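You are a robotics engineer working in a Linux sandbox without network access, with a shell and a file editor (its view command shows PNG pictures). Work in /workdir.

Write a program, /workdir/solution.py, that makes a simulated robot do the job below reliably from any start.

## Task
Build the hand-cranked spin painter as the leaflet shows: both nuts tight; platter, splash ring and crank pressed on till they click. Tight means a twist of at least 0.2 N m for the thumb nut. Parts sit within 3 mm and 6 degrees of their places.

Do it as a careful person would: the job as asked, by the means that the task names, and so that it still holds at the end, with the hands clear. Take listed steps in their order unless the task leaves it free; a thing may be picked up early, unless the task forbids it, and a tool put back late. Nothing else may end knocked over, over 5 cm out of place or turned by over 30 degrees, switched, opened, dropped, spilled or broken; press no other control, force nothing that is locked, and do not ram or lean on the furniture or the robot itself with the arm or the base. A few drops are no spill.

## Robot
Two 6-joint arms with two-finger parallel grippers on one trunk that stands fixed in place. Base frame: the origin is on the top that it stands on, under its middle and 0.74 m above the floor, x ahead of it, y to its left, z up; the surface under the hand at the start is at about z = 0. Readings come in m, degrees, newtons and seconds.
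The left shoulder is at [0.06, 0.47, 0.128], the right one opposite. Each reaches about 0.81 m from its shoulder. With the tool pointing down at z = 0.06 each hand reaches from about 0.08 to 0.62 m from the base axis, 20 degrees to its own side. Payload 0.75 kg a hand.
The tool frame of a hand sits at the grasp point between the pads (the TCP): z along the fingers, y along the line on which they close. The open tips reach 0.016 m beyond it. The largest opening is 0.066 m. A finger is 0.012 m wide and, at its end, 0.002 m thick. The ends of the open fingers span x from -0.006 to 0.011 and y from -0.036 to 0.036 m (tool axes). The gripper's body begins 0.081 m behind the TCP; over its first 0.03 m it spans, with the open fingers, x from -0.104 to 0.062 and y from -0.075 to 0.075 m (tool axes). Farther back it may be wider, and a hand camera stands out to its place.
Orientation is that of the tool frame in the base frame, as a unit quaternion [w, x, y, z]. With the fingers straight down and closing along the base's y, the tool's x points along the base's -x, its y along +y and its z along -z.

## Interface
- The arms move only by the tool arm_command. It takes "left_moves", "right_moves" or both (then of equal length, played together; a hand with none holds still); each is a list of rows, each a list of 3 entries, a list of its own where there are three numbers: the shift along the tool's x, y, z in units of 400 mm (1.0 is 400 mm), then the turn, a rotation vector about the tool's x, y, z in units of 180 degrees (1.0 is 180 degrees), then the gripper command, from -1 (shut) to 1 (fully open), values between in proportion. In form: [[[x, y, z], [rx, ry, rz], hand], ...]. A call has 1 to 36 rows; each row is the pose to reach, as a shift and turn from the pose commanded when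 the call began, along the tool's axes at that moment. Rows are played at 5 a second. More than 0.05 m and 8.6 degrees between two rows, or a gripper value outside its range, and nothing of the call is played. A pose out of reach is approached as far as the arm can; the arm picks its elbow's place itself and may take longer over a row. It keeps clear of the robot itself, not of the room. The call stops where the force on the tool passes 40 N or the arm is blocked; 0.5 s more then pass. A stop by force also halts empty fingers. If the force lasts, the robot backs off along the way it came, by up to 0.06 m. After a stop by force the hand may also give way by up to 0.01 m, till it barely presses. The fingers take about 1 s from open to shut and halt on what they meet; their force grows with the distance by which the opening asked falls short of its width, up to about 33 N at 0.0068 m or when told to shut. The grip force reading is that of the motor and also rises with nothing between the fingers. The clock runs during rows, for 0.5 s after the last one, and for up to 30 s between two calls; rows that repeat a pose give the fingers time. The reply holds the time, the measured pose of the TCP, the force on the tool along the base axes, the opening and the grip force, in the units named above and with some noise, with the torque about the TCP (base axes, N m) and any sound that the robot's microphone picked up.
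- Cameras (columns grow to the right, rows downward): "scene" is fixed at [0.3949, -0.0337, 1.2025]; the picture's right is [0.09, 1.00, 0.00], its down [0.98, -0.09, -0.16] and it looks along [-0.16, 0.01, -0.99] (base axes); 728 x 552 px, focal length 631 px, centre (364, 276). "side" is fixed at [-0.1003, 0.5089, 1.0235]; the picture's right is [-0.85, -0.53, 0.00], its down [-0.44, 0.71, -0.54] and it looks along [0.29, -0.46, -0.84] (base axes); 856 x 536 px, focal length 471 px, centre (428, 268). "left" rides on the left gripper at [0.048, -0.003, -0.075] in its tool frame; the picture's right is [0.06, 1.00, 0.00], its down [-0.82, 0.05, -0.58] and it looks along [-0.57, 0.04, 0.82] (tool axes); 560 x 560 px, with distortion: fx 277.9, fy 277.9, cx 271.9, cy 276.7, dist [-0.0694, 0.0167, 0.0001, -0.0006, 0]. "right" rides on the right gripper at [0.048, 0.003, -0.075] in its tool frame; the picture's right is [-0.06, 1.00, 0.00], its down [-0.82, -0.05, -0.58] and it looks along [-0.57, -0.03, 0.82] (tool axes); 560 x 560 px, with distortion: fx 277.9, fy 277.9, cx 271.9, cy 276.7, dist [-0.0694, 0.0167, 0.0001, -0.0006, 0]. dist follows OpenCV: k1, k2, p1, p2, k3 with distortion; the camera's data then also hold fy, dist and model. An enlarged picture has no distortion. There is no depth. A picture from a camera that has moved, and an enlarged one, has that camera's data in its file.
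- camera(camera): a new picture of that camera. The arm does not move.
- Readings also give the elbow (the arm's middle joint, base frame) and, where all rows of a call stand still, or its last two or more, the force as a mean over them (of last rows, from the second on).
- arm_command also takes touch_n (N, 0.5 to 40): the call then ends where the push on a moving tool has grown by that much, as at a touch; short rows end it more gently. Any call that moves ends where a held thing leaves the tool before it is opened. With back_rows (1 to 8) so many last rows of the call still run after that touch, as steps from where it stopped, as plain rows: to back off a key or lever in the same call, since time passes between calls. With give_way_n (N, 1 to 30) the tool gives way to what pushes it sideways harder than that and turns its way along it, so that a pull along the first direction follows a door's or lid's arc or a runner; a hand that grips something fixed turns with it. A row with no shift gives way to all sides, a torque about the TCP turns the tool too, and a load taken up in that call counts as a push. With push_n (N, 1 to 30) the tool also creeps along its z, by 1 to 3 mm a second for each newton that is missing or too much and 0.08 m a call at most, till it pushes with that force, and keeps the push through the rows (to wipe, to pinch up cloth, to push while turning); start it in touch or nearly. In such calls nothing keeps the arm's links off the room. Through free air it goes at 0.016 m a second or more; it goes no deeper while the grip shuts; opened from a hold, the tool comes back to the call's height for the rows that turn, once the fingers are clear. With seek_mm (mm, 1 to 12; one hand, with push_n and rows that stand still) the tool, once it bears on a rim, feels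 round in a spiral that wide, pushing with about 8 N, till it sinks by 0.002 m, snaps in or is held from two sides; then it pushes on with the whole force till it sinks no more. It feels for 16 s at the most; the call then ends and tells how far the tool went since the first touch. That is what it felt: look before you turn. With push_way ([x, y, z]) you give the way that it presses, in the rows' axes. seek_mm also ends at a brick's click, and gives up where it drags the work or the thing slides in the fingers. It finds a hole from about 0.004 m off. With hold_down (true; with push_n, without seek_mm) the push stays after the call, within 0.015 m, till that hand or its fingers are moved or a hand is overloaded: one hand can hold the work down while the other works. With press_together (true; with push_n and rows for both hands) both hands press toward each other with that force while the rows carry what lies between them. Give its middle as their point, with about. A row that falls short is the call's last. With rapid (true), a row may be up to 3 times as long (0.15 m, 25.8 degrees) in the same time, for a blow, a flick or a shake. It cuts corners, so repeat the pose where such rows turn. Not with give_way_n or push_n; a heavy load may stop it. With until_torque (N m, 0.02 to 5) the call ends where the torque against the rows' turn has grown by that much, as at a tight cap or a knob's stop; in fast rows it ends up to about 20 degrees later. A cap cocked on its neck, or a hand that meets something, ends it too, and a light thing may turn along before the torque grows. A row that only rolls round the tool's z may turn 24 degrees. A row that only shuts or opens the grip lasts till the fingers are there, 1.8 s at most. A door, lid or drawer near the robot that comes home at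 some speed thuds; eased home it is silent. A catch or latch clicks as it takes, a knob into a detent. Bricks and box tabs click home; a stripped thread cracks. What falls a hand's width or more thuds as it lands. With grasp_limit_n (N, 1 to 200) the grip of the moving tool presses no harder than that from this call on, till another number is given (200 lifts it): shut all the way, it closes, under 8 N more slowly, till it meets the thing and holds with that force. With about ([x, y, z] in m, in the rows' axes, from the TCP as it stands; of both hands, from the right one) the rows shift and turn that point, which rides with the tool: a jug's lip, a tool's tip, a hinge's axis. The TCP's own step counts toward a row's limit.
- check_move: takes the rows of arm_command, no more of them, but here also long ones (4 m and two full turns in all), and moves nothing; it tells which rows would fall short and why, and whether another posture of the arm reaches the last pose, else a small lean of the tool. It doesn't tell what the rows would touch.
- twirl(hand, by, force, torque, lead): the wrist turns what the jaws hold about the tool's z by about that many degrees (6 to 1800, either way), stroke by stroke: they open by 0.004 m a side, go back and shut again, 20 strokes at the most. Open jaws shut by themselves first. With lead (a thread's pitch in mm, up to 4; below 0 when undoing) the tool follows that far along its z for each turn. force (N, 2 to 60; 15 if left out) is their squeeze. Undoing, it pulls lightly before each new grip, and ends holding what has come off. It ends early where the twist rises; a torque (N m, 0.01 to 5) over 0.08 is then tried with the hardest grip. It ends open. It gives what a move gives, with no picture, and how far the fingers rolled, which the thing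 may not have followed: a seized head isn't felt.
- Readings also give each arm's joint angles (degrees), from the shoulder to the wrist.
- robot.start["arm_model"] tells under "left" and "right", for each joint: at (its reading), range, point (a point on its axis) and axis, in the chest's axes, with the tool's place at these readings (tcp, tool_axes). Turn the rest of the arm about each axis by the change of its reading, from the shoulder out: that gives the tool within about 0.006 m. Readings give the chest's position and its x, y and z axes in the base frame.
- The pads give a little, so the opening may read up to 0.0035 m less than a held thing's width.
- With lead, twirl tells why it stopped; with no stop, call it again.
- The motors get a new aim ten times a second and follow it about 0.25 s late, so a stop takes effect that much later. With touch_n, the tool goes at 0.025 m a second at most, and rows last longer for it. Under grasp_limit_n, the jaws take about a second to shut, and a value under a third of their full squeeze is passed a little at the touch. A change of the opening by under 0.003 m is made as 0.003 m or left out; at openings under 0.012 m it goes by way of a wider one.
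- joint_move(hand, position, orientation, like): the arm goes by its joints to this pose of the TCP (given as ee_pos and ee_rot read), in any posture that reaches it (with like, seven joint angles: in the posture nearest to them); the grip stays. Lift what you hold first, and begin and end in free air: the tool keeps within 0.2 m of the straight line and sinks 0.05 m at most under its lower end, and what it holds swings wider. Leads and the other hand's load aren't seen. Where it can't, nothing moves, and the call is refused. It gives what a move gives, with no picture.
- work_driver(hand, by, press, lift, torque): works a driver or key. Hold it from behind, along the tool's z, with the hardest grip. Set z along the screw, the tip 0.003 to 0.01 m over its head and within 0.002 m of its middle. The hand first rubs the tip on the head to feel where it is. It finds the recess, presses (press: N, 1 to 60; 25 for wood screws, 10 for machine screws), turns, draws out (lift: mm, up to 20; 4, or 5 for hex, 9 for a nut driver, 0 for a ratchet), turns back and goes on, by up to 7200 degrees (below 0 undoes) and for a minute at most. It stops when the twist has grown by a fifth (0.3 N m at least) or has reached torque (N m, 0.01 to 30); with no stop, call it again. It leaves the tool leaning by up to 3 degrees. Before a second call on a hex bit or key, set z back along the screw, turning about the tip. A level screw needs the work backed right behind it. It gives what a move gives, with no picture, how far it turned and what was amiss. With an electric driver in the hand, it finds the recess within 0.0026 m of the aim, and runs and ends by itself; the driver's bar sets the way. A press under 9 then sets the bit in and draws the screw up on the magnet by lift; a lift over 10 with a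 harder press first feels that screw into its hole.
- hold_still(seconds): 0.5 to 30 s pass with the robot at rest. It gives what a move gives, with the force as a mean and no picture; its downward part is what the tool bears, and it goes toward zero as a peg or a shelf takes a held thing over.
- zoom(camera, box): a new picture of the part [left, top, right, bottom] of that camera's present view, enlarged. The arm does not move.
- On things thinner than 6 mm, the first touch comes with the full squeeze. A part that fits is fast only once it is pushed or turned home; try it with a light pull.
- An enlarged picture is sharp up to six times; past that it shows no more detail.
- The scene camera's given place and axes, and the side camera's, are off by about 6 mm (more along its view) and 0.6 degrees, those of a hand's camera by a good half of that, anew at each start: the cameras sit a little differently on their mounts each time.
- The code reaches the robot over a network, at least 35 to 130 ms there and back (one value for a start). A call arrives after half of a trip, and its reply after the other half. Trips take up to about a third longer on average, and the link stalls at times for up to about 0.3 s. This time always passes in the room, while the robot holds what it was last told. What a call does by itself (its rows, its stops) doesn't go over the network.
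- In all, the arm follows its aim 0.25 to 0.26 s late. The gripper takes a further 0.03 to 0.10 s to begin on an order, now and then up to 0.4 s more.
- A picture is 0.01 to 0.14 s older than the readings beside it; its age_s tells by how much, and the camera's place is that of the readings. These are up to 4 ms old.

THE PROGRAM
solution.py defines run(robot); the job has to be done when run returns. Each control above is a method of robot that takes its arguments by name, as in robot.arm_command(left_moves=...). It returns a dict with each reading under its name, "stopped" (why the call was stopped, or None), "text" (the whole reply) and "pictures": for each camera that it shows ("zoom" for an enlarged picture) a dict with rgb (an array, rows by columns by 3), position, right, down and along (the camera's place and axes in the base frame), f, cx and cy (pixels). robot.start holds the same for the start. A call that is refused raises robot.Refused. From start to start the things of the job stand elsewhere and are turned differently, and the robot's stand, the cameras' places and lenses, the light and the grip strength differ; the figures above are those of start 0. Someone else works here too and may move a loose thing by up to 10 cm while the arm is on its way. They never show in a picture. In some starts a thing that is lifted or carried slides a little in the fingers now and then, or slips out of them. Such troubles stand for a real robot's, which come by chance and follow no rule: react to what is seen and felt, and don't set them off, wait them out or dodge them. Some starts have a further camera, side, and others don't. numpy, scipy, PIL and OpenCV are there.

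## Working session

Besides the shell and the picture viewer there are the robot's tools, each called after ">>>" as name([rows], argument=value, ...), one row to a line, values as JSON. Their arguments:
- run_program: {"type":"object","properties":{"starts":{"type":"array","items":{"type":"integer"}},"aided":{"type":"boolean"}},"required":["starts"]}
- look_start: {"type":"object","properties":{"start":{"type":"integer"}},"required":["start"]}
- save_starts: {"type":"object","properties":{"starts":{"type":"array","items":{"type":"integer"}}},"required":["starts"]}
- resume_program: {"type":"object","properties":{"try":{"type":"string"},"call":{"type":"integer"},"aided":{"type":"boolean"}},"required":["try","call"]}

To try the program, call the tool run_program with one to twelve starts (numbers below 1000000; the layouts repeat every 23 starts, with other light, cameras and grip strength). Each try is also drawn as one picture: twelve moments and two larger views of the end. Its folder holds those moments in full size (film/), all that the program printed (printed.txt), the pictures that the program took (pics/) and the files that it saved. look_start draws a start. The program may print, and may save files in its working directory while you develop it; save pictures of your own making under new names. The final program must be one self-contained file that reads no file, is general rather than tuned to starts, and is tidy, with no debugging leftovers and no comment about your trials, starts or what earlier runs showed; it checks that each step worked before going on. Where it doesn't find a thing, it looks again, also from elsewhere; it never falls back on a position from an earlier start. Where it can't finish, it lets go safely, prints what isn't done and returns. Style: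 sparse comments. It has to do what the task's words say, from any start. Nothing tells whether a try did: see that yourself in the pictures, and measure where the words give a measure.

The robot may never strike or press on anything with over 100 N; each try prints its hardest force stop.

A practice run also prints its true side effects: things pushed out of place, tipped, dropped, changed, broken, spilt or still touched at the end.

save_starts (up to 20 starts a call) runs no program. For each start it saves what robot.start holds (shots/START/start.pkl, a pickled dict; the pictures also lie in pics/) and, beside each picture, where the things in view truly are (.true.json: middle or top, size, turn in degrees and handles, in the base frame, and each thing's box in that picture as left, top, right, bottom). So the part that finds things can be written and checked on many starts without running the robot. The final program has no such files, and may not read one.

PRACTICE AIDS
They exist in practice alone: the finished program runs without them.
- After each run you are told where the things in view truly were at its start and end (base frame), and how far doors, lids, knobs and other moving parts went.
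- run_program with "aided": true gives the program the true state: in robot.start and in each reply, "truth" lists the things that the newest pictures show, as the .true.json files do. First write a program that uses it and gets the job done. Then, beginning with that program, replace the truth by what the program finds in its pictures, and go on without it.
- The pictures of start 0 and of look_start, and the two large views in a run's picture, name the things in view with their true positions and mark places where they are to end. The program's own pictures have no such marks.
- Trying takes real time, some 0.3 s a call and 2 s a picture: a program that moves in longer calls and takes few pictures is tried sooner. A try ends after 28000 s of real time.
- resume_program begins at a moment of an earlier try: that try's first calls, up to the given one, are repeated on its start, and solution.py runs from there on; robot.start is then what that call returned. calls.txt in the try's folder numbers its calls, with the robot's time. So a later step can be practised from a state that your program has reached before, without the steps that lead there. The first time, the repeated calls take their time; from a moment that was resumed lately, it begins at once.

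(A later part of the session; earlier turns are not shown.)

```bash
cd /workdir; cat src/j_build.py
```

```text
# ---------------------------------------------------------------- building

HUB = shift(0.3 * MM, 0, PINCH[2, 3])


def likeliest(misses):
    """The best place to try for a hole, from where it was expected, after these places have failed."""
    spots = np.mgrid[-3:3.1:0.25, -3:3.1:0.25, 0:1].reshape(3, -1).T * MM
    belief = np.exp(-norm(spots) / (0.6 * MM))
    for miss in misses:
        belief *= 1.03 - np.exp(-(norm((spots - miss)[:, :2]) / (1.1 * MM)) ** 4)
    return spots[(np.exp(-(norm(spots[:, None] - spots) / MM) ** 2) @ belief).argmax()]


class Workshop(Handling):
    """Fits the parts one by one."""

    ATTEMPTS = 7

    def __init__(self, robot):
        super().__init__(robot)
        self.tried_seat, self.fastened = None, set()

    def part(self, kind):
        return max((part for part in self.room.parts if part.kind is kind), key=lambda part: (part.fitted, part.score))

    @property
    def work(self):
        return [part for part in self.room.parts if part.fitted]

    def work_solids(self):
        return placed([solid for part in self.work for solid in part.solids], inv(self.part(BASE).T))

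    def move_work(self, T):
        """Notes that the base, with all that is on it, stands at this pose."""
        D = T @ inv(self.part(BASE).T)
        for part in self.work:
            part.T = D @ part.T

    def goal(self, seat):
        base, host = self.part(BASE), self.part(seat.host)
        T = base.T @ seat.at
        T[:2, 3] = (host.T @ seat.at if seat.host in (BASE, BRIDGE) else host.T)[:2, 3]
        if seat.kind is CANVAS:
            T[:3, :3] = host.T[:3, :3]
        if seat.kind in MESHES:
            other = self.part(MESHES[seat.kind])
            phase = wrap(yaw_of(other.T) - yaw_of(base.T), other.kind.period) / other.kind.period
            T = T @ turn(2, np.pi + (0.5 - phase) * seat.kind.period)
        return T

    def find_work(self):
        """Looks for the base far and wide, with the fixed camera."""
        base, solids = self.part(BASE), self.work_solids()
        uv = self.fixed["scene"].project(base.T[:3, 3])
        low = np.clip(uv - 160, 0, self.fixed["scene"].size - 320)
        picture = self.fixed_view("scene", (*low, *(low + 320)))
        starts = [search(solids, base.T @ turn(2, yaw), picture, shift(*base.T[:3, 3]), np.array([0.12, 0.12, 0, 0, 0, 0]))[0]
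                  for yaw in np.arange(-40, 41, 5) * DEG]
        fits = [match(solids, T, picture, [8 * MM, 8 * MM, 0, 0, 0, 4 * DEG]) for T in [base.T, *starts]]
        T, score = max(fits, key=lambda fit: fit[1] - 0.05 * (fit is not fits[0]))
        dbg('find_work', six(difference(T, base.T)), '%.2f %.2f' % (score, fits[0][1]))
        if score > 0.4:
            self.move_work(T)

    def track(self, seat, least=0.0):
        """Measures where the work stands now, for it slides easily. A smaller move than `least` is ignored."""
        picture, fits, base = self.hand_view(self.active), [], self.part(BASE)
        pivot = shift(*self.goal(seat)[:3, 3])
        others = self.room.solids(*self.work) + (placed(self.held.kind.solids, self.carried) if self.held else [])
        for reach, swing in ((6 * MM, 1.5 * DEG), (25 * MM, 6 * DEG)):
            fits.append(match(self.work_solids(), base.T, picture, [reach, reach, 0, 0, 0, swing], pivot, others))
            if fits[-1][1] > 0.55:
                break
        T, score = max(fits, key=lambda fit: fit[1])
        if score < 0.4:
            raise Failed("the base was not where it had been seen")
        if norm(difference(T @ inv(base.T) @ pivot, pivot)[:3]) >= least:
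            self.move_work(T)

    def sight(self, seat):
        """Measures the pin or rim that takes this seat's part."""
        self.track(seat)
        if seat.kind is BRIDGE:
            return
        host, board = self.part(seat.host), seat.host in (BASE, BRIDGE)
        mouth = self.goal(seat)[:3, 3] + seat.depth * UP
        pegs = [solid for solid in host.kind.solids[board:] if norm((host.T @ solid.at)[:2, 3] - mouth[:2]) < 3 * MM]
        picture = self.hand_view(self.active, mouth, 20 * MM + host.kind.radius * (seat.host in (PLATTER, TUB)))
        swing = 0 if board else min(host.kind.period / 2, 45 * DEG if seat.kind is CANVAS else 4 * DEG)
        T, score = match(pegs, host.T, picture, [2.5 * MM, 2.5 * MM, 0, 0, 0, swing], others=self.room.solids(host))
        dbg('sight', six(difference(T, host.T)), '%.2f' % score)
        if score < 0.35:
            raise Failed(f"the place of the {seat.kind.name} is not seen")
        if seat.host is BASE:
            self.move_work(T)
        else:
            host.T = T
        if seat.kind in MESHES:
            other = self.part(MESHES[seat.kind])
            other.T = match(other.kind.solids, other.T, self.close_up(other.kind, other.T, 5 * MM),
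                            [MM, MM, 0, 0, 0, other.kind.period / 2], others=self.room.solids(other))[0]

    def upright(self, goal):
        """The tool's pose that holds the part where it is, but turned as at the goal."""
        return frame(goal[:3, :3], self.carried[:3, 3]) @ inv(self.hold)

    def wiggle(self, goal, size):
        """Works the held part to and fro in several directions, bearing down lightly."""
        arm, kind, middle = self.active, self.held.kind, shift(*self.carried[:3, 3])
        outward = arm.outward(middle[:3, 3])
        sway = 2.5 * MM / kind.radius * (kind.period > 0)
        strokes = [np.r_[4 * MM * np.cos(a) * outward + 6 * MM * np.sin(a) * np.cross(UP, outward), 0, 0, sway * s]
                   for a, s in zip(np.array([0, 90, 45, 135]) * DEG, (0, 0, 1, -1))]
        steps = [size * k * stroke for stroke in strokes for k in (1, 1, -1, -1, 1, 1, -1, -1)] + [np.zeros(6)]
        q = arm.joints(np.array([nudge(middle, step) @ self.upright(goal) for step in steps]))
        arm.play(arm.lead(q, 0) + arm.give(self.hold, -4.5 * UP))

    def sink(self, goal, height):
        """Slides the held part down to a height over its seat, wiggling it where it catches."""
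        for size in (0, 0.8, 1.0, 1.3, 1.0, 1.5):
            if size:
                self.wiggle(goal, size)
                dbg('wiggled', size, six(difference(self.carried, goal)), self.active.force)
            self.lower(np.r_[self.carried[:2, 3], goal[2, 3] + height], 4 * MM, 4 + 3 * size)
            self.feel()
            dbg('sunk', '%.1f' % (height / MM), six(difference(self.carried, goal)), '%.1f' % (excess(self.held.kind, self.carried, goal) / MM - height / MM), self.active.force)
            if excess(self.held.kind, self.carried, goal) < height + 2.8 * MM:
                return
        raise Failed(f"the {self.held.kind.name} does not go down")

    def enter(self, seat, tool):
        """Sets the held part on its pin, trying elsewhere where it meets the rim. Returns the pose to go on to."""
        kind, misses = seat.kind, []
        leeway = (0.6 if kind.radius > 0.06 else 1.2) * DEG
        goal = self.carry(self.goal(seat), tool, self.room.rise(self.held, self.goal(seat)), leeway)
        for _ in range(8):
            self.track(seat, (0.7 if misses else 1.2) * MM)
            goal = equivalent(kind, self.goal(seat), goal)
            aim = goal[:3, 3] + likeliest(misses)
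            self.approach(aim + (seat.depth + 2 * MM) * UP, self.hold, 0.8 * MM)
            self.lower(aim + max(seat.depth - 4.5 * MM, MM) * UP, 2.2 * MM, 3.0)
            self.feel()
            dbg('peck', (aim - goal[:3, 3])[:2] / MM, six(difference(self.carried, goal)), '%.1f' % ((excess(kind, self.carried, goal) - seat.depth) / MM), self.active.force)
            if excess(kind, self.carried, goal) < max(seat.depth - 2.4 * MM, 4 * MM):
                return goal
            misses.append(self.carried[:3, 3] - goal[:3, 3])
            self.lift(11 * MM)
            self.feel()
            if norm(difference(goal, self.carried)[3:]) > 1.3 * leeway:
                goal = self.carry(goal, tool, seat.depth + 14 * MM, leeway)
        raise Failed(f"the {kind.name} does not go on")

    def press(self, joints):
        """Bears down ever harder, in the posture that `joints` gives, until something clicks."""
        arm = self.active
        arm.sounds.clear()
        for force in (6, 10, 14, 18, 22, 26, 30, 33, 36, 46):
            reply = arm.play(np.linspace(arm.aim, arm.bear(joints(), PINCH, -force * UP), 4)[1:])
            dbg('   press', force, (arm.tool() @ PINCH)[:3, 3] / MM, arm.force, arm.width)
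            if reply["stopped"] or arm.sounds:
                break
        arm.relax()
        return bool(arm.sounds)

    def stand_over(self, T, period, tools, rise, opening, skip=()):
        """Brings the better placed hand over a pose, ready to take one of these tool poses on it."""
        room, best = self.room, (Stance(60, None, None), None)
        for arm, G in itertools.product(self.arms.values(), tools):
            options = stances(arm, T, period, G, rise, 62 * DEG)
            if stance := best_stance(room, arm, options, opening, room.obstacles(*skip), best[0].cost):
                best = stance, arm
        stance, arm = best
        if arm is None:
            raise Failed("no hand can get there")
        room.tried.append(stance.tool)
        self.go(arm, stance.hover, opening)

    def press_ring(self, seat, ring):
        """The ring only snaps under a push through its middle, so the open fingers wedge into its opening."""
        top, middle = shift(z=RING.height) @ flat(*ring.T[:3, 3], yaw_of(self.part(CANVAS).T)), shift(2.5 * MM)
        self.stand_over(top, CANVAS.period, [tool_pose((0, 0, 0), 0) @ inv(middle)], 35 * MM, Arm.OPEN, [ring])
        arm = self.active
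        ring.T, score = match(RING.solids, ring.T, self.close_up(RING, ring.T, 10 * MM), [4 * MM, 4 * MM, 0, 0, 0, 0])
        if score < 0.4:
            raise Failed("the splash ring is not seen on the tub")
        point = ring.T[:3, 3] + RING.height * UP
        self.approach(point, middle, MM)
        for depth in np.arange(2, 12, 2) * MM:
            if arm.force[2] < 5:
                arm.glide(point - depth * UP, middle)
                dbg('   down', ((arm.tool() @ middle)[:3, 3] - point) / MM, arm.force, arm.width)
        clicked = arm.force[2] > 3 and self.press(lambda: arm.q)
        arm.play([arm.aim] * 2, arm.opening(Arm.OPEN - 7 * MM))
        self.lift(45 * MM)
        return clicked

    def regrip(self, nut, hub):
        """Opens, turns the hand back as far as it goes and takes the nut again. Returns the wrist's own drag."""
        arm = self.active
        arm.play([arm.aim], arm.opening(GRIPS[NUT][0].opening))
        arm.anchor()
        arm.roll(-140 * DEG, 22 * DEG)
        drag = -arm.twist
        T, score = match(NUT.solids, nut.T, self.close_up(NUT, nut.T, 6 * MM), [4 * MM, 4 * MM, 2 * MM, 0, 0, 15 * DEG])
        dbg('nut', pose(T), '%.2f' % score, 'hub', (arm.tool() @ hub)[:3, 3] / MM, '%.2f' % arm.twist)
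        if score < 0.3:
            raise Failed("the thumb nut is not seen on its post")
        nut.T, point = T, np.r_[T[:2, 3], 66 * MM]
        if np.any(abs((arm.tool() @ hub)[:3, 3] - point) > np.array([1.2, 1.2, 2]) * MM):
            arm.glide(point + 8 * MM * UP, hub)
            self.approach(point, hub, MM)
        arm.play([arm.aim] * 3, -1.0, grasp_limit_n=200)
        dbg('  gripped', (arm.tool() @ hub)[:3, 3] / MM, arm.width, '%.2f' % arm.twist, arm.force)
        if not GRIPS[NUT][0].fits(arm.width):
            raise Failed("the fingers missed the thumb nut")
        return drag

    def tighten(self, enough):
        """Turns on, a little at a time, and returns the greatest twist that the wrist gave."""
        arm, twists = self.active, [0.0]
        while len(twists) < 11 and np.mean(twists[-2:]) < enough and arm.aim[5] < 160 * DEG:
            arm.roll(arm.aim[5] + 4 * DEG, 22 * DEG)
            twists.append(arm.twist)
        arm.roll(arm.q[5], 22 * DEG)
        dbg('tighten', np.array(twists), arm.width)
        return np.convolve(twists, (0.5, 0.5)).max()

    def screw(self, seat, nut):
        """Runs the nut down its post stroke by stroke, and tightens it."""
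        arm, grip, drags, borne = self.active, GRIPS[NUT][0], [], None
        if (arm.tool() @ PINCH)[2, 3] > nut.T[2, 3] + NUT.height:
            self.stand_over(nut.T, 0, [tool_pose((0, 0, 3 * MM), 0) @ inv(HUB)], HOVER, grip.opening, [nut])
            arm = self.active
        for _ in range(18):
            drags.append(self.regrip(nut, HUB if borne is None else shift(MM) @ HUB))
            if borne is None:
                start = arm.q[5]
                borne = [] if arm.roll(155 * DEG, 12 * DEG, until_torque=0.12)["stopped"] else None
                nut.T = shift(z=-1.25 * MM * (arm.q[5] - start) / (2 * np.pi)) @ nut.T
                dbg('stroke', '%.0f %.2f' % ((arm.q[5] - start) / DEG, arm.twist), arm.force, arm.width)
                continue
            drag = max(0.05, np.median(drags))
            borne.append(self.tighten(drag + 0.32) - drag)
            if max(borne) > (0.29 if len(borne) < 3 else 0.23):
                break
            if borne[-1] < 0.1:
                borne = None
        arm.play([arm.aim] * 2, arm.opening(grip.opening))
        self.lift(HOVER + NUT.height)
        return max(borne or [0]) > 0.23

    def spot(self, seat):
        """Looks for a part on or over a seat. Returns its pose and how well the picture agrees."""
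        kind = seat.kind
        self.track(seat)
        goal, others = self.goal(seat), [solid for part in self.work for solid in part.solids]
        tilt, spin = 3 * DEG * (kind.radius > 0.035), min(kind.period / 2, 15 * DEG if kind is not PLATTER else 45 * DEG)
        picture = self.close_up(kind, shift(z=seat.depth / 2) @ goal, 10 * MM + seat.depth / 2)
        fits = []
        for height in np.arange(0, seat.depth + 3 * MM, 8 * MM):
            fits.append(match(kind.solids, shift(z=height) @ goal, picture, [MM, MM, 5 * MM, tilt, tilt, spin], others=others))
            if fits[0][1] > 0.6:
                break
        T, score = max(fits, key=lambda fit: fit[1] - 0.08 * (fit is not fits[0]))
        dbg('check', kind.name, six(difference(T, equivalent(kind, goal, T))), '%.2f %.2f' % (score, colour_share(kind, T, picture, others)), 'excess %.1f' % (excess(kind, T, goal) / MM))
        return T, score * (colour_share(kind, T, picture, others) > 0.2)

    def seated(self, seat, looking=False):
        """The part that is on a seat's pin, if any; looks from other sides where the first view leaves doubt."""
        kind, goal, grip, views = seat.kind, self.goal(seat), GRIPS[seat.kind][0], []
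        self.room.parts = [part for part in self.room.parts if part.fitted or part.kind is not kind
                           or norm(part.T[:2, 3] - goal[:2, 3]) > 15 * MM]
        for k in range(3):
            if k or not looking:
                rise = pick_rise(kind, goal, grip.tools()[0]) + seat.depth
                self.stand_over(goal, seat.period, grip.tools(), rise, grip.opening)
            views.append(self.spot(seat))
            if views[-1][1] > 0.55:
                break
        T, score = max(views, key=lambda view: view[1])
        if score > 0.45:
            self.room.parts.append(Part(kind, T, 2.0))
            return self.room.parts[-1]
        return None

    def plan(self, seat, stray=None):
        """The next carry: straight to the seat, or by way of a free spot where that spares an awkward reach."""
        room, arms, goal = self.room, self.arms.values(), self.goal(seat)
        fitted = sum(part.kind is seat.kind for part in self.work)
        self.search({seat.kind: fitted + 1})
        loose = [part for part in room.parts if part.kind is seat.kind and not part.fitted]
        loose = sorted(loose, key=lambda part: -part.score)[:KIT[seat.kind] - fitted]
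        loose = [stray] if stray else [part for part in loose if part.score > SURE] or loose
        plans = [plan for part in loose if (plan := plan_carry(room, arms, part, part.T, goal, seat))]
        best = min(plans, key=lambda plan: plan.cost, default=None)
        bound = best.cost - (25 if seat.kind in (WASHER, BRIDGE) else 4) if best else 60
        if bound > 0:
            best = next(filter(None, (plan_relay(room, arms, part, goal, seat, bound) for part in loose)), best)
        if best is None:
            raise Failed(f"no hand can bring the {seat.kind.name}" if loose else f"the {seat.kind.name} is not found")
        dbg('plan', seat.kind.name, pose(best.part.T), 'direct' if best.seat else 'relay ' + pose(best.goal), best.arm.side, '%.1f %.1f %.1f' % (best.cost, best.pick.cost, best.place.cost), (best.arm.joints(best.pick.tool) / DEG).round(), (best.arm.joints(best.place.tool) / DEG).round())
        room.tried += [best.pick.tool, best.place.tool]
        return best

    def bring(self, seat, stray):
        """Fetches a part, or takes the one that is caught over the seat, and slides it home."""
        kind = seat.kind
        for _ in range(3):
            if (plan := self.plan(seat, stray)).seat:
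                break
            self.take(plan)
            self.set_down(plan.goal, plan.place.tool)
        else:
            raise Failed(f"the {kind.name} cannot be brought into reach")
        if norm(plan.part.T[:2, 3] - self.goal(seat)[:2, 3]) > 15 * MM:
            self.go(plan.arm, plan.place.hover, plan.grip.opening)
            self.sight(seat)
        self.take(plan)
        self.tried_seat = seat
        goal = self.enter(seat, plan.place.tool)
        if kind not in (NUT, RING):
            self.sink(goal, MM + max(0.0, 2 * MM - plan.grip.place[2]))
        if kind in (PLATTER, CRANK) and self.press(lambda: plan.arm.joints(self.upright(goal))):
            self.fastened.add(seat)
        self.release(self.carried if kind is NUT else goal, self.room.rise(plan.part, goal))

    def home(self, seat, part):
        """Whether a part is as far on as it gets before it is screwed or wedged down."""
        off = difference(part.T, equivalent(part.kind, self.goal(seat), part.T))
        if part.kind is NUT:
            return off[2] < 10 * MM
        pressed = part.kind not in (PLATTER, CRANK) or seat in self.fastened
        return seat in self.fastened or pressed and excess(part.kind, part.T, self.goal(seat)) < 2.6 * MM

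    def fit(self, seat):
        kind = seat.kind
        part = self.seated(seat) if self.tried_seat is seat else None
        if not (part and self.home(seat, part)):
            self.bring(seat, part)
            part = self.seated(seat, looking=True)
            if not (part and self.home(seat, part)):
                raise Failed(f"the {kind.name} is not on its seat")
        if kind in (NUT, RING) and seat not in self.fastened:
            if not (self.screw if kind is NUT else self.press_ring)(seat, part):
                raise Failed(f"the {kind.name} is not fast")
            self.fastened.add(seat)
            part = self.seated(seat, looking=True)
            if not part or excess(kind, part.T, self.goal(seat)) > 2.6 * MM:
                self.fastened.remove(seat)
                raise Failed(f"the {kind.name} is not all the way down")
        part.T, part.fitted = flat(*part.T[:2, 3], self.goal(seat)[2, 3], yaw_of(part.T)), True

    def regroup(self, seat):
        """After a step has failed: frees the hand, steps back and takes stock again."""
        self.free_hand()
        self.park()
        self.find_work()
        for part in self.room.parts:
            part.score *= 1.0 if part.fitted else 0.85
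        self.take_stock(self.overview(), [*{later.kind for later in SEATS[SEATS.index(seat):]}, WASHER_REST])

    def persist(self, seat):
        self.room.tried = []
        for attempt in range(self.ATTEMPTS):
            try:
                if attempt:
                    self.regroup(seat)
                return self.fit(seat)
            except (Failed, self.robot.Refused) as trouble:
                dbg('TROUBLE', trouble)
                print(f"{seat.kind.name}: {trouble}")
        raise Failed(f"the {seat.kind.name} could not be fitted")
```

```bash
cd /workdir; cat src/i_hands.py
```

```text
# ---------------------------------------------------------------- handling parts

def equivalent(kind, goal, T):
    """The pose nearest to T in which a part looks as it does at the goal."""
    D = inv(goal) @ T
    angle = np.arctan2(D[1, 0] - D[0, 1], D[0, 0] + D[1, 1])
    return goal @ turn(2, angle - wrap(angle, kind.period) if kind.period else angle)


def excess(kind, T, goal):
    """How far the highest point of a part at T stands over where it would at the goal."""
    return (apply(T, kind.hull) - apply(equivalent(kind, goal, T), kind.hull))[:, 2].max()


class Handling(Survey):
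    """Takes parts, carries them and lets them go."""

    def __init__(self, robot):
        super().__init__(robot)
        self.held = self.hold = self.grip = self.pinch = None

    @property
    def carried(self):
        """The pose of the part in the hand."""
        return self.active.tool() @ self.hold

    def close_up(self, kind, T, margin):
        points = apply(T, kind.hull)
        middle = (points.min(0) + points.max(0)) / 2
        return self.hand_view(self.active, middle, norm(points - middle).max() + margin)

    def inspect(self, part):
        """Measures a loose part from close by; one that isn't there is forgotten."""
        kind, others = part.kind, self.room.solids(part)
        picture = self.close_up(kind, part.T, 12 * MM)
        T, edges, colour = judge(kind, part.T, picture, 8 * MM, others)
        dbg('inspect', kind.name, pose(T), '%.2f %.2f' % (edges, colour))
        if edges < 0.42 or colour < 0.2:
            self.room.parts.remove(part)
            raise Failed(f"the {kind.name} was not where it had been seen")
        part.T, part.score = equivalent(kind, T, part.T), max(part.score, 1.0)

    def approach(self, point, at, within=0.6 * MM):
        """Lowers a frame on the tool to a point in ever shorter steps, on a slant that turns no joint back."""
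        arm, outward = self.active, self.active.outward(point)
        for attempt in range(3):
            slant = 0.15 * outward - 0.1 * np.sign(arm.slack[0]) * np.cross(UP, outward)
            if attempt:
                arm.glide(point + 12 * MM * (UP + slant), at)
            for _ in range(14):
                height = (arm.tool() @ at)[2, 3] - point[2]
                if height > 3.5 * MM and arm.force[2] > 9:
                    raise Failed("the hand met something on its way down")
                if height < 0.8 * MM or arm.force[2] > 9:
                    break
                height = max(0.0, height - np.clip(0.4 * height, 2.2 * MM, 20 * MM))
                arm.glide(point + height * UP + min(height, 15 * MM) * slant, at)
                dbg('   approach', ((arm.tool() @ at)[:3, 3] - point) / MM, arm.force)
            if norm((arm.tool() @ at)[:2, 3] - point[:2]) < within:
                break

    def lower(self, point, step, force=4.0):
        """Lowers the held part to a point, or until it bears on something."""
        arm, free = self.active, np.clip(self.active.force[2], -1, 2)
        for _ in range(int(abs(self.carried[2, 3] - point[2]) / step) + 5):
            height = self.carried[2, 3] - point[2]
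            if height < 0.6 * MM or arm.force[2] > free + force:
                break
            arm.glide(point + max(0.0, height - step) * UP, self.hold)
            dbg('   lower', (self.carried[:3, 3] - point) / MM, arm.force)

    def lift(self, height):
        arm = self.active
        top = (arm.tool() @ PINCH)[:3, 3] + height * UP
        if arm.force[2] > 5 or arm.adrift:
            arm.relax()
        arm.glide(top, PINCH)

    def take(self, plan):
        arm, part = plan.arm, plan.part
        kind, G = part.kind, inv(part.T) @ plan.pick.tool
        rise = pick_rise(kind, part.T, G)
        self.go(arm, plan.pick.hover, plan.grip.opening)
        self.inspect(part)
        if norm(difference(part.T @ G, arm.tool())[3:]) > 2 * DEG:
            self.go(arm, arm.joints(shift(z=rise) @ part.T @ G))
        self.approach((part.T @ G @ PINCH)[:3, 3], PINCH, 1.5 * MM)
        arm.play([arm.aim] * 3, -1.0, grasp_limit_n=plan.grip.force)
        dbg('grasp width', arm.width, plan.grip.width, arm.reply[arm.side + '_grasp_force'])
        if not plan.grip.fits(arm.width):
            arm.play([arm.aim] * 2, arm.opening(min(arm.width + 12 * MM, Arm.OPEN)))
            raise Failed(f"the fingers missed the {kind.name}")
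        self.room.parts.remove(part)
        self.held, self.grip, self.hold = part, plan.grip, inv(arm.tool()) @ part.T
        self.pinch = (G @ PINCH)[:3, 3]
        self.hold[1, 3] -= apply(self.hold, self.pinch)[1]
        self.lift(max(rise, self.room.rise(part, part.T)))
        if not self.feel():
            raise Failed(f"the {kind.name} is not seen in the fingers")

    def feel(self):
        """Measures how the part lies in the fingers, and tells whether the picture showed it."""
        arm, kind = self.active, self.held.kind
        if not self.grip.fits(arm.width):
            raise Failed(f"the {kind.name} has left the fingers")
        picture = self.close_up(kind, self.carried, 8 * MM)
        tool, fits = arm.tool(picture.joints), []
        pivot = frame(tool[:3, :3], apply(tool @ self.hold, self.pinch))
        spin = 3 * DEG * (kind.period > 0)
        for slide, swing in ((2 * MM, 3 * DEG), (5 * MM, 8 * DEG), (10 * MM, 20 * DEG)):
            spread = [slide, 2 * MM, slide, 3 * DEG, swing, spin]
            fits.append(match(kind.solids, tool @ self.hold, picture, spread, pivot))
            if fits[-1][1] > 0.6:
                break
        T, score = max(fits, key=lambda fit: fit[1] - 0.1 * (fit is not fits[0]))
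        dbg('feel', kind.name, six(difference(inv(tool) @ T, self.hold)), '%.2f' % score, 'width', arm.width)
        seen = score > (0.35 if T is fits[0][0] else 0.48)
        if seen:
            self.hold = inv(tool) @ T
        return seen

    def carry(self, goal, tool, rise, within):
        """Brings the held part down over a pose, with the tool about as planned. Returns that pose."""
        arm, kind = self.active, self.held.kind
        for k in range(4):
            goal = equivalent(kind, goal, tool @ self.hold)
            off = difference(shift(z=rise) @ goal, self.carried)
            dbg('   carry', six(off))
            if k and norm(off[3:]) < within:
                break
            hover = shift(z=rise) @ goal @ inv(self.hold)
            higher = shift(*12 * MM * (UP + 0.15 * arm.outward(goal[:3, 3]))) @ hover
            self.go(arm, arm.joints(hover), load=placed(kind.solids, self.hold), by=arm.joints(higher))
            self.feel()
        return goal

    def release(self, T, rise):
        arm, part = self.active, self.held
        arm.play([arm.aim] * 2, arm.opening(self.grip.opening))
        part.T, self.held = T, None
        self.room.parts.append(part)
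        self.lift(rise)

    def set_down(self, goal, tool):
        goal = self.carry(goal, tool, HOVER, 2 * DEG)
        self.approach(goal[:3, 3] + 3 * MM * UP, self.hold, 3 * MM)
        self.lower(goal[:3, 3] - MM * UP, 2.5 * MM, 2.5)
        goal[:2, 3] = self.carried[:2, 3]
        self.release(goal, pick_rise(self.held.kind, goal, inv(self.hold)))

    def free_hand(self):
        """Lifts the hand clear, and puts what it still holds back where it was, or on a free spot."""
        arm, part, room = self.active, self.held, self.room
        if part and arm.width < 0.8 * MM:
            part = self.held = None
        if not part:
            return self.lift(HOVER) if arm and arm.tool()[2, 3] < 0.15 else None
        self.lift(room.rise(part, self.carried))
        with contextlib.suppress(Failed):
            self.feel()
        spots = [flat(*spot, 0.0, yaw_of(self.carried)) for spot in free_spots(room, [arm], part)]
        for T in [part.T] * bool(part.T[2, 3] < 0.015) + spots:
            options = stances(arm, T, part.kind.period, inv(self.hold), HOVER, 62 * DEG)
            if stance := best_stance(room, arm, options, self.grip.opening, room.obstacles(), 60):
                return self.set_down(T, stance.tool)
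        raise Failed(f"there is no place to put the {part.kind.name} down")
```

```bash
cd /workdir; cat src/a_core.py src/a_solids.py src/b_arm.py
```

```text
"""Builds the spin painter in the order of its leaflet.

The arms and cameras are first calibrated on the table's texture. Each part is
then found by fitting its shape to pictures, measured again in the hand, fitted,
and checked before the next one is fetched. Units: metres and radians.
"""
import collections
import contextlib
import copy
import functools
import itertools

import cv2
import numpy as np
from numpy.linalg import inv
from scipy.sparse.csgraph import dijkstra
from scipy.spatial import ConvexHull
from scipy.spatial.transform import Rotation

MM = 1e-3
DEG = np.pi / 180
UP = np.array([0.0, 0.0, 1.0])


class Failed(Exception):
    """A step did not work."""


# ---------------------------------------------------------------- geometry

def shift(x=0.0, y=0.0, z=0.0):
    T = np.eye(4)
    T[:3, 3] = x, y, z
    return T


def turn(axis, angle):
    """Rotation about axis 0, 1 or 2; a stack of them for an array of angles."""
    T = np.zeros(np.shape(angle) + (4, 4))
    i, j = (axis + 1) % 3, (axis + 2) % 3
    T[..., 3, 3] = T[..., axis, axis] = 1
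    T[..., i, i] = T[..., j, j] = np.cos(angle)
    T[..., j, i] = np.sin(angle)
    T[..., i, j] = -np.sin(angle)
    return T


def frame(R, p):
    T = np.eye(4)
    T[:3, :3], T[:3, 3] = R, p
    return T


def twist(v):
    return frame(cv2.Rodrigues(np.array(v[3:6], float))[0], v[:3])


def rotvec(T):
    return Rotation.from_matrix(T[:3, :3]).as_rotvec()


def difference(goal, T):
    """Shift and turn from a pose to a goal, in the base's axes."""
    return np.r_[goal[:3, 3] - T[:3, 3], rotvec(goal @ inv(T))]


def apply(T, points):
    return np.asarray(points) @ T[:3, :3].T + T[:3, 3]


def flat(x, y, z=0.0, yaw=0.0):
    return shift(x, y, z) @ turn(2, yaw)


def yaw_of(T):
    return np.arctan2(T[1, 0], T[0, 0])


def wrap(angle, period=2 * np.pi):
    return (angle + period / 2) % period - period / 2


def norm(v):
    return np.linalg.norm(v, axis=-1)


def unit(v):
    return v / np.maximum(norm(v), 1e-12)[..., None]


def tool_pose(p, yaw, pitch=0.0):
    """Fingers down, camera looking towards yaw, fingers leaning that way by pitch."""
    return flat(*p, yaw) @ turn(1, np.pi - pitch)


class Picture:
    """A picture with its lens and the camera's pose."""

    def __init__(self, data, source):
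        self.source, self.rgb = source, data["rgb"]
        self.f, self.centre = data["f"], np.array([data["cx"], data["cy"]]) - 0.5
        self.dist = np.array(data.get("dist", np.zeros(5)), float)
        self.size = np.array(self.rgb.shape[1::-1])
        axes = np.array([data["right"], data["down"], data["along"]]).T
        self.given = frame(Rotation.from_matrix(axes).as_matrix(), data["position"])
        self.T, self.joints, self.table, self.masks = self.given, None, None, []

    def tones(self):
        return cv2.GaussianBlur(np.log(self.rgb.astype(np.float32) + 20), (0, 0), 0.7)

    @property
    def blinds(self):
        """The robot's own pieces that stand in the view."""
        return placed(self.masks, self.T)

    @property
    def eye(self):
        return self.T[:3, 3]

    def project(self, points):
        Y = (points - self.eye) @ self.T[:3, :3]
        x, y = np.moveaxis(Y[..., :2] / np.maximum(Y[..., 2:], 1e-3), -1, 0)
        k1, k2, p1, p2 = self.dist[:4]
        r = np.minimum(x * x + y * y, 3)
        g = 1 + k1 * r + k2 * r * r
        return self.centre + self.f * np.stack([x * g + 2 * p1 * x * y + p2 * (r + 2 * x * x),
                                                y * g + 2 * p2 * x * y + p1 * (r + 2 * y * y)], -1)

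    def rays(self, uv):
        """Directions, in the camera's frame, of these pixels."""
        n = (np.reshape(uv, (-1, 1, 2)) - self.centre) / self.f
        n = cv2.undistortPointsIter(n, np.eye(3), self.dist, None, None, (3, 20, 1e-9))
        return np.c_[n[:, 0], np.ones(len(n))]

    def ground(self, uv, z=0.0):
        return on_plane(self.T, self.rays(uv), z)

    def inside(self, uv, margin=3):
        return np.all((uv > margin) & (uv < self.size - 1 - margin), -1)


def on_plane(T, rays, z=0.0):
    d = rays @ T[:3, :3].T
    return T[:3, 3] + d * ((z - T[2, 3]) / np.minimum(d[:, 2], -1e-3))[:, None]


def sample(image, uv):
    grid = np.reshape(uv, (len(uv), -1, 2)).astype(np.float32)
    out = cv2.remap(image, grid, None, cv2.INTER_LINEAR, borderMode=cv2.BORDER_REPLICATE)
    return out.reshape(np.shape(uv)[:-1] + image.shape[2:])



# ---------------------------------------------------------------- solids

def circle(radius, n=None):
    a = np.linspace(0, 2 * np.pi, (n or int(np.clip(3 * radius, 20, 96))) + 1)
    return radius * np.c_[np.cos(a), np.sin(a)]


def polygon(radius, sides, phase=0.0):
    """A regular outline with its flats at this radius, in pieces of about 2 mm."""
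    a = np.linspace(0, 2 * np.pi, sides + 1) + phase * DEG
    corners = radius / np.cos(np.pi / sides) * np.c_[np.cos(a), np.sin(a)]
    pieces = int(norm(corners[1] - corners[0]) / 2.3)
    return np.concatenate([np.linspace(p, q, pieces, False) for p, q in zip(corners, corners[1:])] + [corners[:1]])


def loop(outline, z):
    points = np.c_[outline, np.full(len(outline), z)]
    return np.stack([points[:-1], points[1:]], 1)


def line(a, b, n):
    points = np.linspace(a, b, n + 1)
    return np.stack([points[:-1], points[1:]], 1)


def teeth(count, tip):
    """Flanks of a gear's teeth, the first tooth along x."""
    widths = (1.2, 1.4, 1.2, 0.5) if count < 20 else (2.0, 1.75, 1.3, 0.6)
    flank = np.c_[tip - np.array([4.6, 3.2, 1.7, 0.1]), widths]
    tooth = np.concatenate([loop(flank, 0), loop(flank * (1, -1), 0), loop([[tip, -0.4], [tip, 0.4]], 0)])
    return np.concatenate([apply(turn(2, 2 * np.pi * k / count), tooth) for k in range(count)])


class Solid:
    """A piece of a shape: its edges, what it hides and how far points are from it."""

    SKIN = 0.2 * MM
    at = np.eye(4)

    def moved(self, T):
        other = copy.copy(self)
        other.at = T @ self.at
        return other

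    def edges(self, eye):
        return apply(self.at, self.own_edges(apply(inv(self.at), eye)))

    def own_edges(self, eye):
        return self.lines

    def showing(self, *loops):
        """The same solid, with only these outlines (mm), each at its height, for edges."""
        self.lines = np.concatenate([loop(outline, z) for outline, z in loops]) * MM
        return self

    def hides(self, points, eye):
        back = inv(self.at)
        start = apply(back, points)
        return self.crosses(start, apply(back, eye) - start)

    def distance(self, points):
        return self.gap(apply(inv(self.at), points))


class Round(Solid):
    """A cylinder about z, in mm; it may be bored, bevelled at the top, or toothed."""

    def __init__(self, radius, low, high, bore=0.0, bevel=0.0, x=0.0, count=0):
        self.at, self.toothed = shift(x * MM), count > 0
        self.radius, self.low, self.high, self.bore, self.bevel = np.array([radius, low, high, bore, bevel]) * MM
        if count:
            lines = [teeth(count, radius) + (0, 0, high)]
        else:
            lines = [loop(circle(radius), z) for z in (low, high - bevel)]
        if bevel:
            lines.append(loop(circle(radius - bevel), high))
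        if bore:
            lines += [loop(circle(bore), z) for z in (low, high)]
        self.lines = np.concatenate(lines) * MM
        self.core = np.concatenate([loop(circle(bore + (radius - bore) * k, 12), low + (high - low) * h)[:, 0]
                                    for k, h in ((0.4, 0.9), (0.65, 0.5))]) * MM
        self.hull = np.concatenate([loop(circle(radius), z)[::2, 0] for z in
                                    np.linspace(low, high, 2 + int((high - low) / 12))]) * MM

    def own_edges(self, eye):
        away = norm(eye[:2])
        if self.toothed or self.high - self.low < 5 * MM or away < 1.5 * self.radius:
            return self.lines
        n = 1 + int((self.high - self.low) / (1.5 * MM))
        sides = [self.radius * np.array([np.cos(a), np.sin(a)])
                 for a in np.arctan2(eye[1], eye[0]) + np.array([-1, 1]) * np.arccos(self.radius / away)]
        return np.concatenate([self.lines] + [line([*p, self.low], [*p, self.high - self.bevel], n) for p in sides])

    def crosses(self, start, way):
        ends = np.array([[self.low + self.SKIN], [self.high - self.bevel - self.SKIN]])
        t = np.sort(np.clip((ends - start[:, 2]) / (way[:, 2] + 1e-12), 0, 1), 0)
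        p, d = start[:, :2], way[:, :2]
        nearest = np.clip(-(p * d).sum(1) / ((d * d).sum(1) + 1e-12), t[0], t[1])
        r = norm(p + d * np.stack([nearest, t[0], t[1]])[..., None])
        outer = self.radius - (5.5 * MM if self.toothed else self.SKIN)
        return (t[1] > t[0]) & (r[0] < outer) & (r[1:].max(0) > self.bore + self.SKIN)

    def gap(self, points):
        r, z = norm(points[..., :2]), points[..., 2]
        across = np.maximum(r - self.radius, self.bore - r) if self.bore else r - self.radius
        along = np.maximum(self.low - z, z - self.high)
        return np.hypot(across.clip(0), along.clip(0)) + np.maximum(across, along).clip(max=0)


class Convex(Solid):
    """The hull of some corners, in mm."""

    def __init__(self, corners):
        self.hull = np.array(corners) * MM
        self.planes = np.unique(ConvexHull(self.hull).equations.round(7), axis=0)

    def crosses(self, start, way):
        slope = way @ self.planes[:, :3].T + 1e-12
        t = -(start @ self.planes[:, :3].T + self.planes[:, 3] + self.SKIN) / slope
        return np.where(slope < 0, t, 0).max(1).clip(0) < np.where(slope > 0, t, 1).min(1).clip(max=1)

    def gap(self, points):
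        beyond = points @ self.planes[:, :3].T + self.planes[:, 3]
        return beyond.max(-1)


class Block(Convex):
    """A box between two corners, in mm, with round holes (x, radius) along its middle."""

    def __init__(self, low, high, holes=()):
        corners = np.array(list(itertools.product(*zip(low, high))), float)
        super().__init__(corners)
        self.lines = np.concatenate(
            [line(a, b, int(np.clip(norm(a - b) / 2.5, 3, 40))) for a, b in itertools.combinations(corners, 2)
             if np.count_nonzero(a - b) == 1] +
            [loop(circle(r) + (x, 0), high[2]) for x, r in holes]) * MM
        shares = np.array(list(itertools.product(np.linspace(0.1, 0.9, 8), (0.2, 0.5, 0.8), [0.8])))
        self.core = (corners[0] + (corners[-1] - corners[0]) * shares) * MM
        self.hull = self.lines[::2, 0]


def box(low, high):
    return Convex(list(itertools.product(*zip(low, high))))


def placed(solids, T):
    return [solid.moved(T) for solid in solids]


def hull(solids):
    return np.concatenate([apply(solid.at, solid.hull) for solid in solids])


def in_sight(picture, points, solids):
    seen = picture.inside(picture.project(points)) & ((points - picture.eye) @ picture.T[:3, 2] > 0.02)
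    for solid in solids:
        if seen.any():
            seen[seen] = ~solid.hides(points[seen], picture.eye)
    return seen

# ---------------------------------------------------------------- arms

PINCH = shift(3.5 * MM, 0, 16.5 * MM)
FINGER = [Convex([(-2, -0.5, 18), (10, -0.5, 19), (-2, 2.5, 17), (10, 2.5, 18),
                  (-23, 7, -55), (28, 7, -55), (-23, 33, -55), (28, 33, -55)]),
          box((-23, 6, -90), (34, 45, -50))]
HAND = [box((-36, -76, -150), (36, 76, -80)), box((-115, -30, -170), (64, 30, -80)),
        box((30, -22, -90), (64, 22, -70)), Round(45, -240, -140)]
UPPER_ARM, FOREARM = box((-15, -50, 0), (60, 50, 300)), Round(38, -40, 300)


def fingers(width):
    """Both fingers, in the tool's frame."""
    one = placed(FINGER, shift(y=width / 2))
    return one + placed(one, np.diag([1.0, -1.0, 1.0, 1.0]))


def reachable(q):
    return np.isfinite(q).all()


class Arm:
    """One arm. Joint vectors are as the motors read them; poses are the true ones."""

    UPPER, FORE, HAND = np.array([0.0595, 0.0, 0.3]), 0.3, 0.1997
    OPEN = 0.066
    LOW = np.array([-170, -95, 8, -170, 15, -168]) * DEG
    HIGH = np.array([170, 66, 170, 170, 120, 168]) * DEG
    STIFFNESS = np.array([55, 265, 240, 65, 70, 10])
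    PROBES = np.r_[np.zeros((1, 6)), 1e-5 * np.eye(6)]
    CUBE = np.array(list(itertools.product(np.linspace(-1, 1, 9), repeat=3)))

    def __init__(self, robot, side):
        self.robot, self.side = robot, side
        model = robot.start["arm_model"][side]
        self.shoulder = np.round(np.add(model["point"][1], robot.start["chest position"]), 3)
        s = np.sign(model["axis"][0][2])
        self.signs = np.array([s, 1, 1, s, 1, s])
        self.error, self.sounds = np.zeros(20), []
        self.read(robot.start)
        self.aim, self.grip, self.adrift = self.q.copy(), 1.0, True
        self.slack = np.zeros(6)
        self.lens = Picture(robot.start["pictures"][side], side)
        self.mount = inv(self.chain(self.q)[-1]) @ self.lens.given

    def chain(self, q):
        """Frames of shoulder, elbow, wrist and tool."""
        q = np.asarray(q)
        shoulder = shift(*self.shoulder) @ turn(2, q[..., 0]) @ turn(1, q[..., 1])
        elbow = shoulder @ shift(*self.UPPER) @ turn(1, q[..., 2])
        wrist = elbow @ shift(z=self.FORE) @ turn(2, q[..., 3]) @ turn(1, q[..., 4])
        return shoulder, elbow, wrist, wrist @ turn(2, q[..., 5]) @ shift(z=self.HAND)

    def solve(self, T):
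        """Joints of the ideal arm for poses; not a number where there are none."""
        w = T[..., :3, 3] - self.HAND * T[..., :3, 2] - self.shoulder
        a, d = norm(self.UPPER), norm(w)
        d = np.where((d > 0.05) & (d < a + self.FORE), d, np.nan)
        bend = np.arctan2(self.UPPER[0], self.UPPER[2])
        q1 = np.arctan2(w[..., 1], w[..., 0])
        q2 = np.arccos(w[..., 2] / d) - np.arccos((a * a + d * d - self.FORE ** 2) / (2 * a * d)) - bend
        q3 = np.arccos((d * d - a * a - self.FORE ** 2) / (2 * a * self.FORE)) + bend
        R = turn(1, -q2 - q3) @ turn(2, -q1) @ T
        return np.stack([q1, q2, q3, np.arctan2(R[..., 1, 2], R[..., 0, 2]),
                         np.arccos(R[..., 2, 2].clip(-1, 1)), np.arctan2(R[..., 2, 1], -R[..., 2, 0])], -1)

    @staticmethod
    def levers(q):
        """How gravity bears on shoulder, elbow and wrist."""
        hand = np.sin(q[..., 1] + q[..., 2] + q[..., 4])
        fore = np.sin(q[..., 1] + q[..., 2]) + hand / 3
        return np.stack([0 * hand, 1.5 * np.sin(q[..., 1] + 0.2) + fore, fore, 0 * hand, hand, 0 * hand], -1)

    def bias(self, q, error=None):
        """What the joints truly stand at beyond their readings: offsets and sag."""
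        e = self.error if error is None else error
        return e[:6] + self.levers(q) * (0, e[12], e[13], 0, e[14], 0)

    def friction(self, q):
        """How far an aim must lead its joint before that moves."""
        return np.array([0.3, 0.33 + 0.21 * self.levers(q)[1], 0.55, 0.07, 0.1, 0.2]) * DEG

    def lead(self, q, way):
        return q + np.sign(way) * self.friction(q) - self.levers(q) * (0, 0.68, 0.73, 0, 0, 0) * DEG

    def strain(self):
        """How far each aim leads its joint now, within the joint's friction."""
        return np.clip(self.aim - self.lead(self.q, 0), -self.friction(self.q), self.friction(self.q))

    def stand(self, error=None):
        """How the arm's foot sits differently from its model."""
        e = self.error if error is None else error
        return shift(*self.shoulder) @ twist([*e[15:], 0]) @ shift(*-self.shoulder)

    def tool(self, q=None, error=None):
        q = self.q if q is None else q
        return self.stand(error) @ self.chain(q + self.bias(q, error))[-1]

    def camera(self, q=None, error=None):
        e = self.error if error is None else error
        return self.tool(q, e) @ twist(e[6:12]) @ self.mount

    def joints(self, T):
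        """Readings at which the tool truly has these poses; not a number where it cannot."""
        q = self.solve(inv(self.stand()) @ T)
        q = q - self.bias(q - self.error[:6])
        return np.where(self.allows(q)[..., None], q, np.nan)

    def allows(self, q):
        return np.all((q > self.LOW) & (q < self.HIGH), -1)

    def read(self, reply):
        self.reply = reply
        w, x, y, z = reply[self.side + "_ee_rot"]
        T = frame(Rotation.from_quat([x, y, z, w]).as_matrix(), reply[self.side + "_ee_pos"])
        q = np.delete(reply[self.side + "_joint angles"], 2) * self.signs * DEG
        F = self.chain(q + self.PROBES)[-1]
        J = (F[1:, :3, 3] - F[0, :3, 3]).T / 1e-5
        # The place is read more finely than the angles, so it corrects them.
        self.q = q + J.T @ np.linalg.solve(J @ J.T + 0.01 * np.eye(3), T[:3, 3] - F[0, :3, 3])
        self.width = reply[self.side + "_grip_width"]
        self.force = np.array(reply.get(self.side + "_mean force", reply[self.side + "_force"]))
        self.sounds += [reply["heard"]] if "heard" in reply else []
        self.twist = -T[:3, 2] @ reply[self.side + "_ft_torque"]
        return reply

    def play(self, path, grip=None, **options):
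        """Sends the motors' aims through these joint vectors, one a row."""
        if not reachable(path):
            raise Failed("a pose is out of reach")
        self.grip = self.grip if grip is None else grip
        aim, q = self.aim, self.q
        for k in range(0, len(path), 36):
            rows = [[(D[:3, 3] / 0.4).tolist(), (rotvec(D) / np.pi).tolist(), float(self.grip)]
                    for D in inv(self.chain(self.aim)[-1]) @ self.chain(path[k:k + 36])[-1]]
            reply = self.read(self.robot.arm_command(**{self.side + "_moves": rows}, **options))
            self.aim = np.array(path[k:k + 36][-1])
            if reply["stopped"]:
                self.aim, self.adrift = self.q.copy(), True
                break
        band, moved = self.friction(self.q), self.q - q
        expected = np.where(abs(moved) > 0.15 * DEG, np.sign(moved) * band,
                            np.clip(self.slack + self.aim - aim - moved, -band, band))
        self.slack = (expected + self.strain()) / 2
        return reply

    def rows(self, waypoints, last, step=0.035, angle=7.5 * DEG):
        """Joint vectors from `last` through the waypoints, a row apart."""
        path = []
        for q in waypoints:
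            F = self.chain(np.linspace(last, q, 9))[-1]
            metres = 8 * norm(np.diff(F[:, :3, 3], axis=0)).max()
            turned = 8 * max(norm(rotvec(inv(a) @ b)) for a, b in zip(F, F[1:]))
            n = int(np.ceil(max(metres / step, turned / angle, 1e-6)))
            path += list(np.linspace(last, q, n + 1)[1:])
            last = q
        return path

    def anchor(self):
        """Makes the aim known again after a call was cut short."""
        if self.adrift:
            self.aim, self.adrift = self.lead(self.q, 0), False
            T = self.chain(self.aim)[-1]
            self.read(self.robot.joint_move(hand=self.side, position=T[:3, 3].tolist(),
                                            orientation=np.roll(Rotation.from_matrix(T[:3, :3]).as_quat(), 1).tolist()))
            self.slack = self.strain()

    def travel(self, waypoints, grip=None):
        self.anchor()
        aims, way = [], np.zeros(6)
        for last, q in zip([self.q, *waypoints], waypoints):
            way = np.where(abs(q - last) > 0.05 * DEG, q - last, way)
            aims.append(self.lead(q, way))
        reply = self.play(self.rows(aims, self.aim), grip)
        self.slack = self.strain()
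        return reply

    def rates(self, at):
        """How a frame on the tool moves with the joints, and the joints with a pure shift of the aim."""
        true, ideal = (np.array([difference(T, F[0]) for T in F[1:]]).T / 1e-5
                       for F in (self.tool(self.q + self.PROBES) @ at, self.chain(self.q + self.PROBES)[-1]))
        return true, np.linalg.inv(ideal)[:, :3]

    def shifted(self, shifts):
        """Aims that keep the present one's orientation, which the robot follows only in coarse steps."""
        return self.solve(np.array([shift(*d) for d in shifts]) @ self.chain(self.aim)[-1])

    def glide(self, goal, at):
        """Brings a frame that rides with the tool to a point, allowing for the slack of each joint."""
        J, per_shift = self.rates(at)
        best = wanted = goal - (self.tool() @ at)[:3, 3]
        band = self.friction(self.q)
        for span in (9 * MM, 2 * MM, 0.5 * MM):
            shifts = best + span * self.CUBE
            pull = self.slack + shifts @ per_shift.T
            misses = (pull - pull.clip(-band, band)) @ J[:3].T - wanted
            best = shifts[(norm(misses * (1, 1, 0.4)) ** 2 + (shifts - wanted) ** 2 @ (0.008, 0.008, 0.001)).argmin()]
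        self.play(self.shifted(np.linspace(0, best, 2 + int(norm(best) / 0.012))[1:]))

    def relax(self):
        """Stops pushing on whatever the tool has met."""
        self.anchor()
        self.play(np.linspace(self.aim, self.lead(self.q, 0), 5)[1:])

    def roll(self, to, step, **options):
        """Turns the last joint alone, by a step a row."""
        rows = 2 + int(abs(to - self.aim[5]) / step)
        return self.play(np.linspace(self.aim, [*self.aim[:5], to], rows)[1:], **options)

    def give(self, at, force):
        """How far the joints yield when a frame on the tool pushes with this force."""
        return self.rates(at)[0][:3].T @ force / self.STIFFNESS

    def bear(self, q, at, force):
        """Aims at which the joints stand at q while a frame on the tool pushes with this force."""
        give = self.give(at, force)
        return self.lead(q, np.where(abs(give) > 0.1 * DEG, give, 0)) + give

    def outward(self, point):
        return unit((point - self.shoulder) * (1, 1, 0))

    def opening(self, width):
        return float(np.clip(2 * width / self.OPEN - 1, -1, 1))

    def solids(self):
        shoulder, elbow, _, tool = self.stand() @ np.array(self.chain(self.q + self.bias(self.q)))
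        return [UPPER_ARM.moved(shoulder), FOREARM.moved(elbow), *placed(HAND + fingers(self.width), tool)]

    def look(self, box=None):
        if box is None:
            data = self.robot.camera(camera=self.side)["pictures"][self.side]
        else:
            data = self.robot.zoom(camera=self.side, box=[int(b) for b in box])["pictures"]["zoom"]
        picture = Picture(data, self.side)
        picture.joints = self.solve(picture.given @ inv(self.mount))
        picture.masks = placed(fingers(self.width), inv(twist(self.error[6:12]) @ self.mount))
        picture.T = self.camera(picture.joints)
        return picture
```

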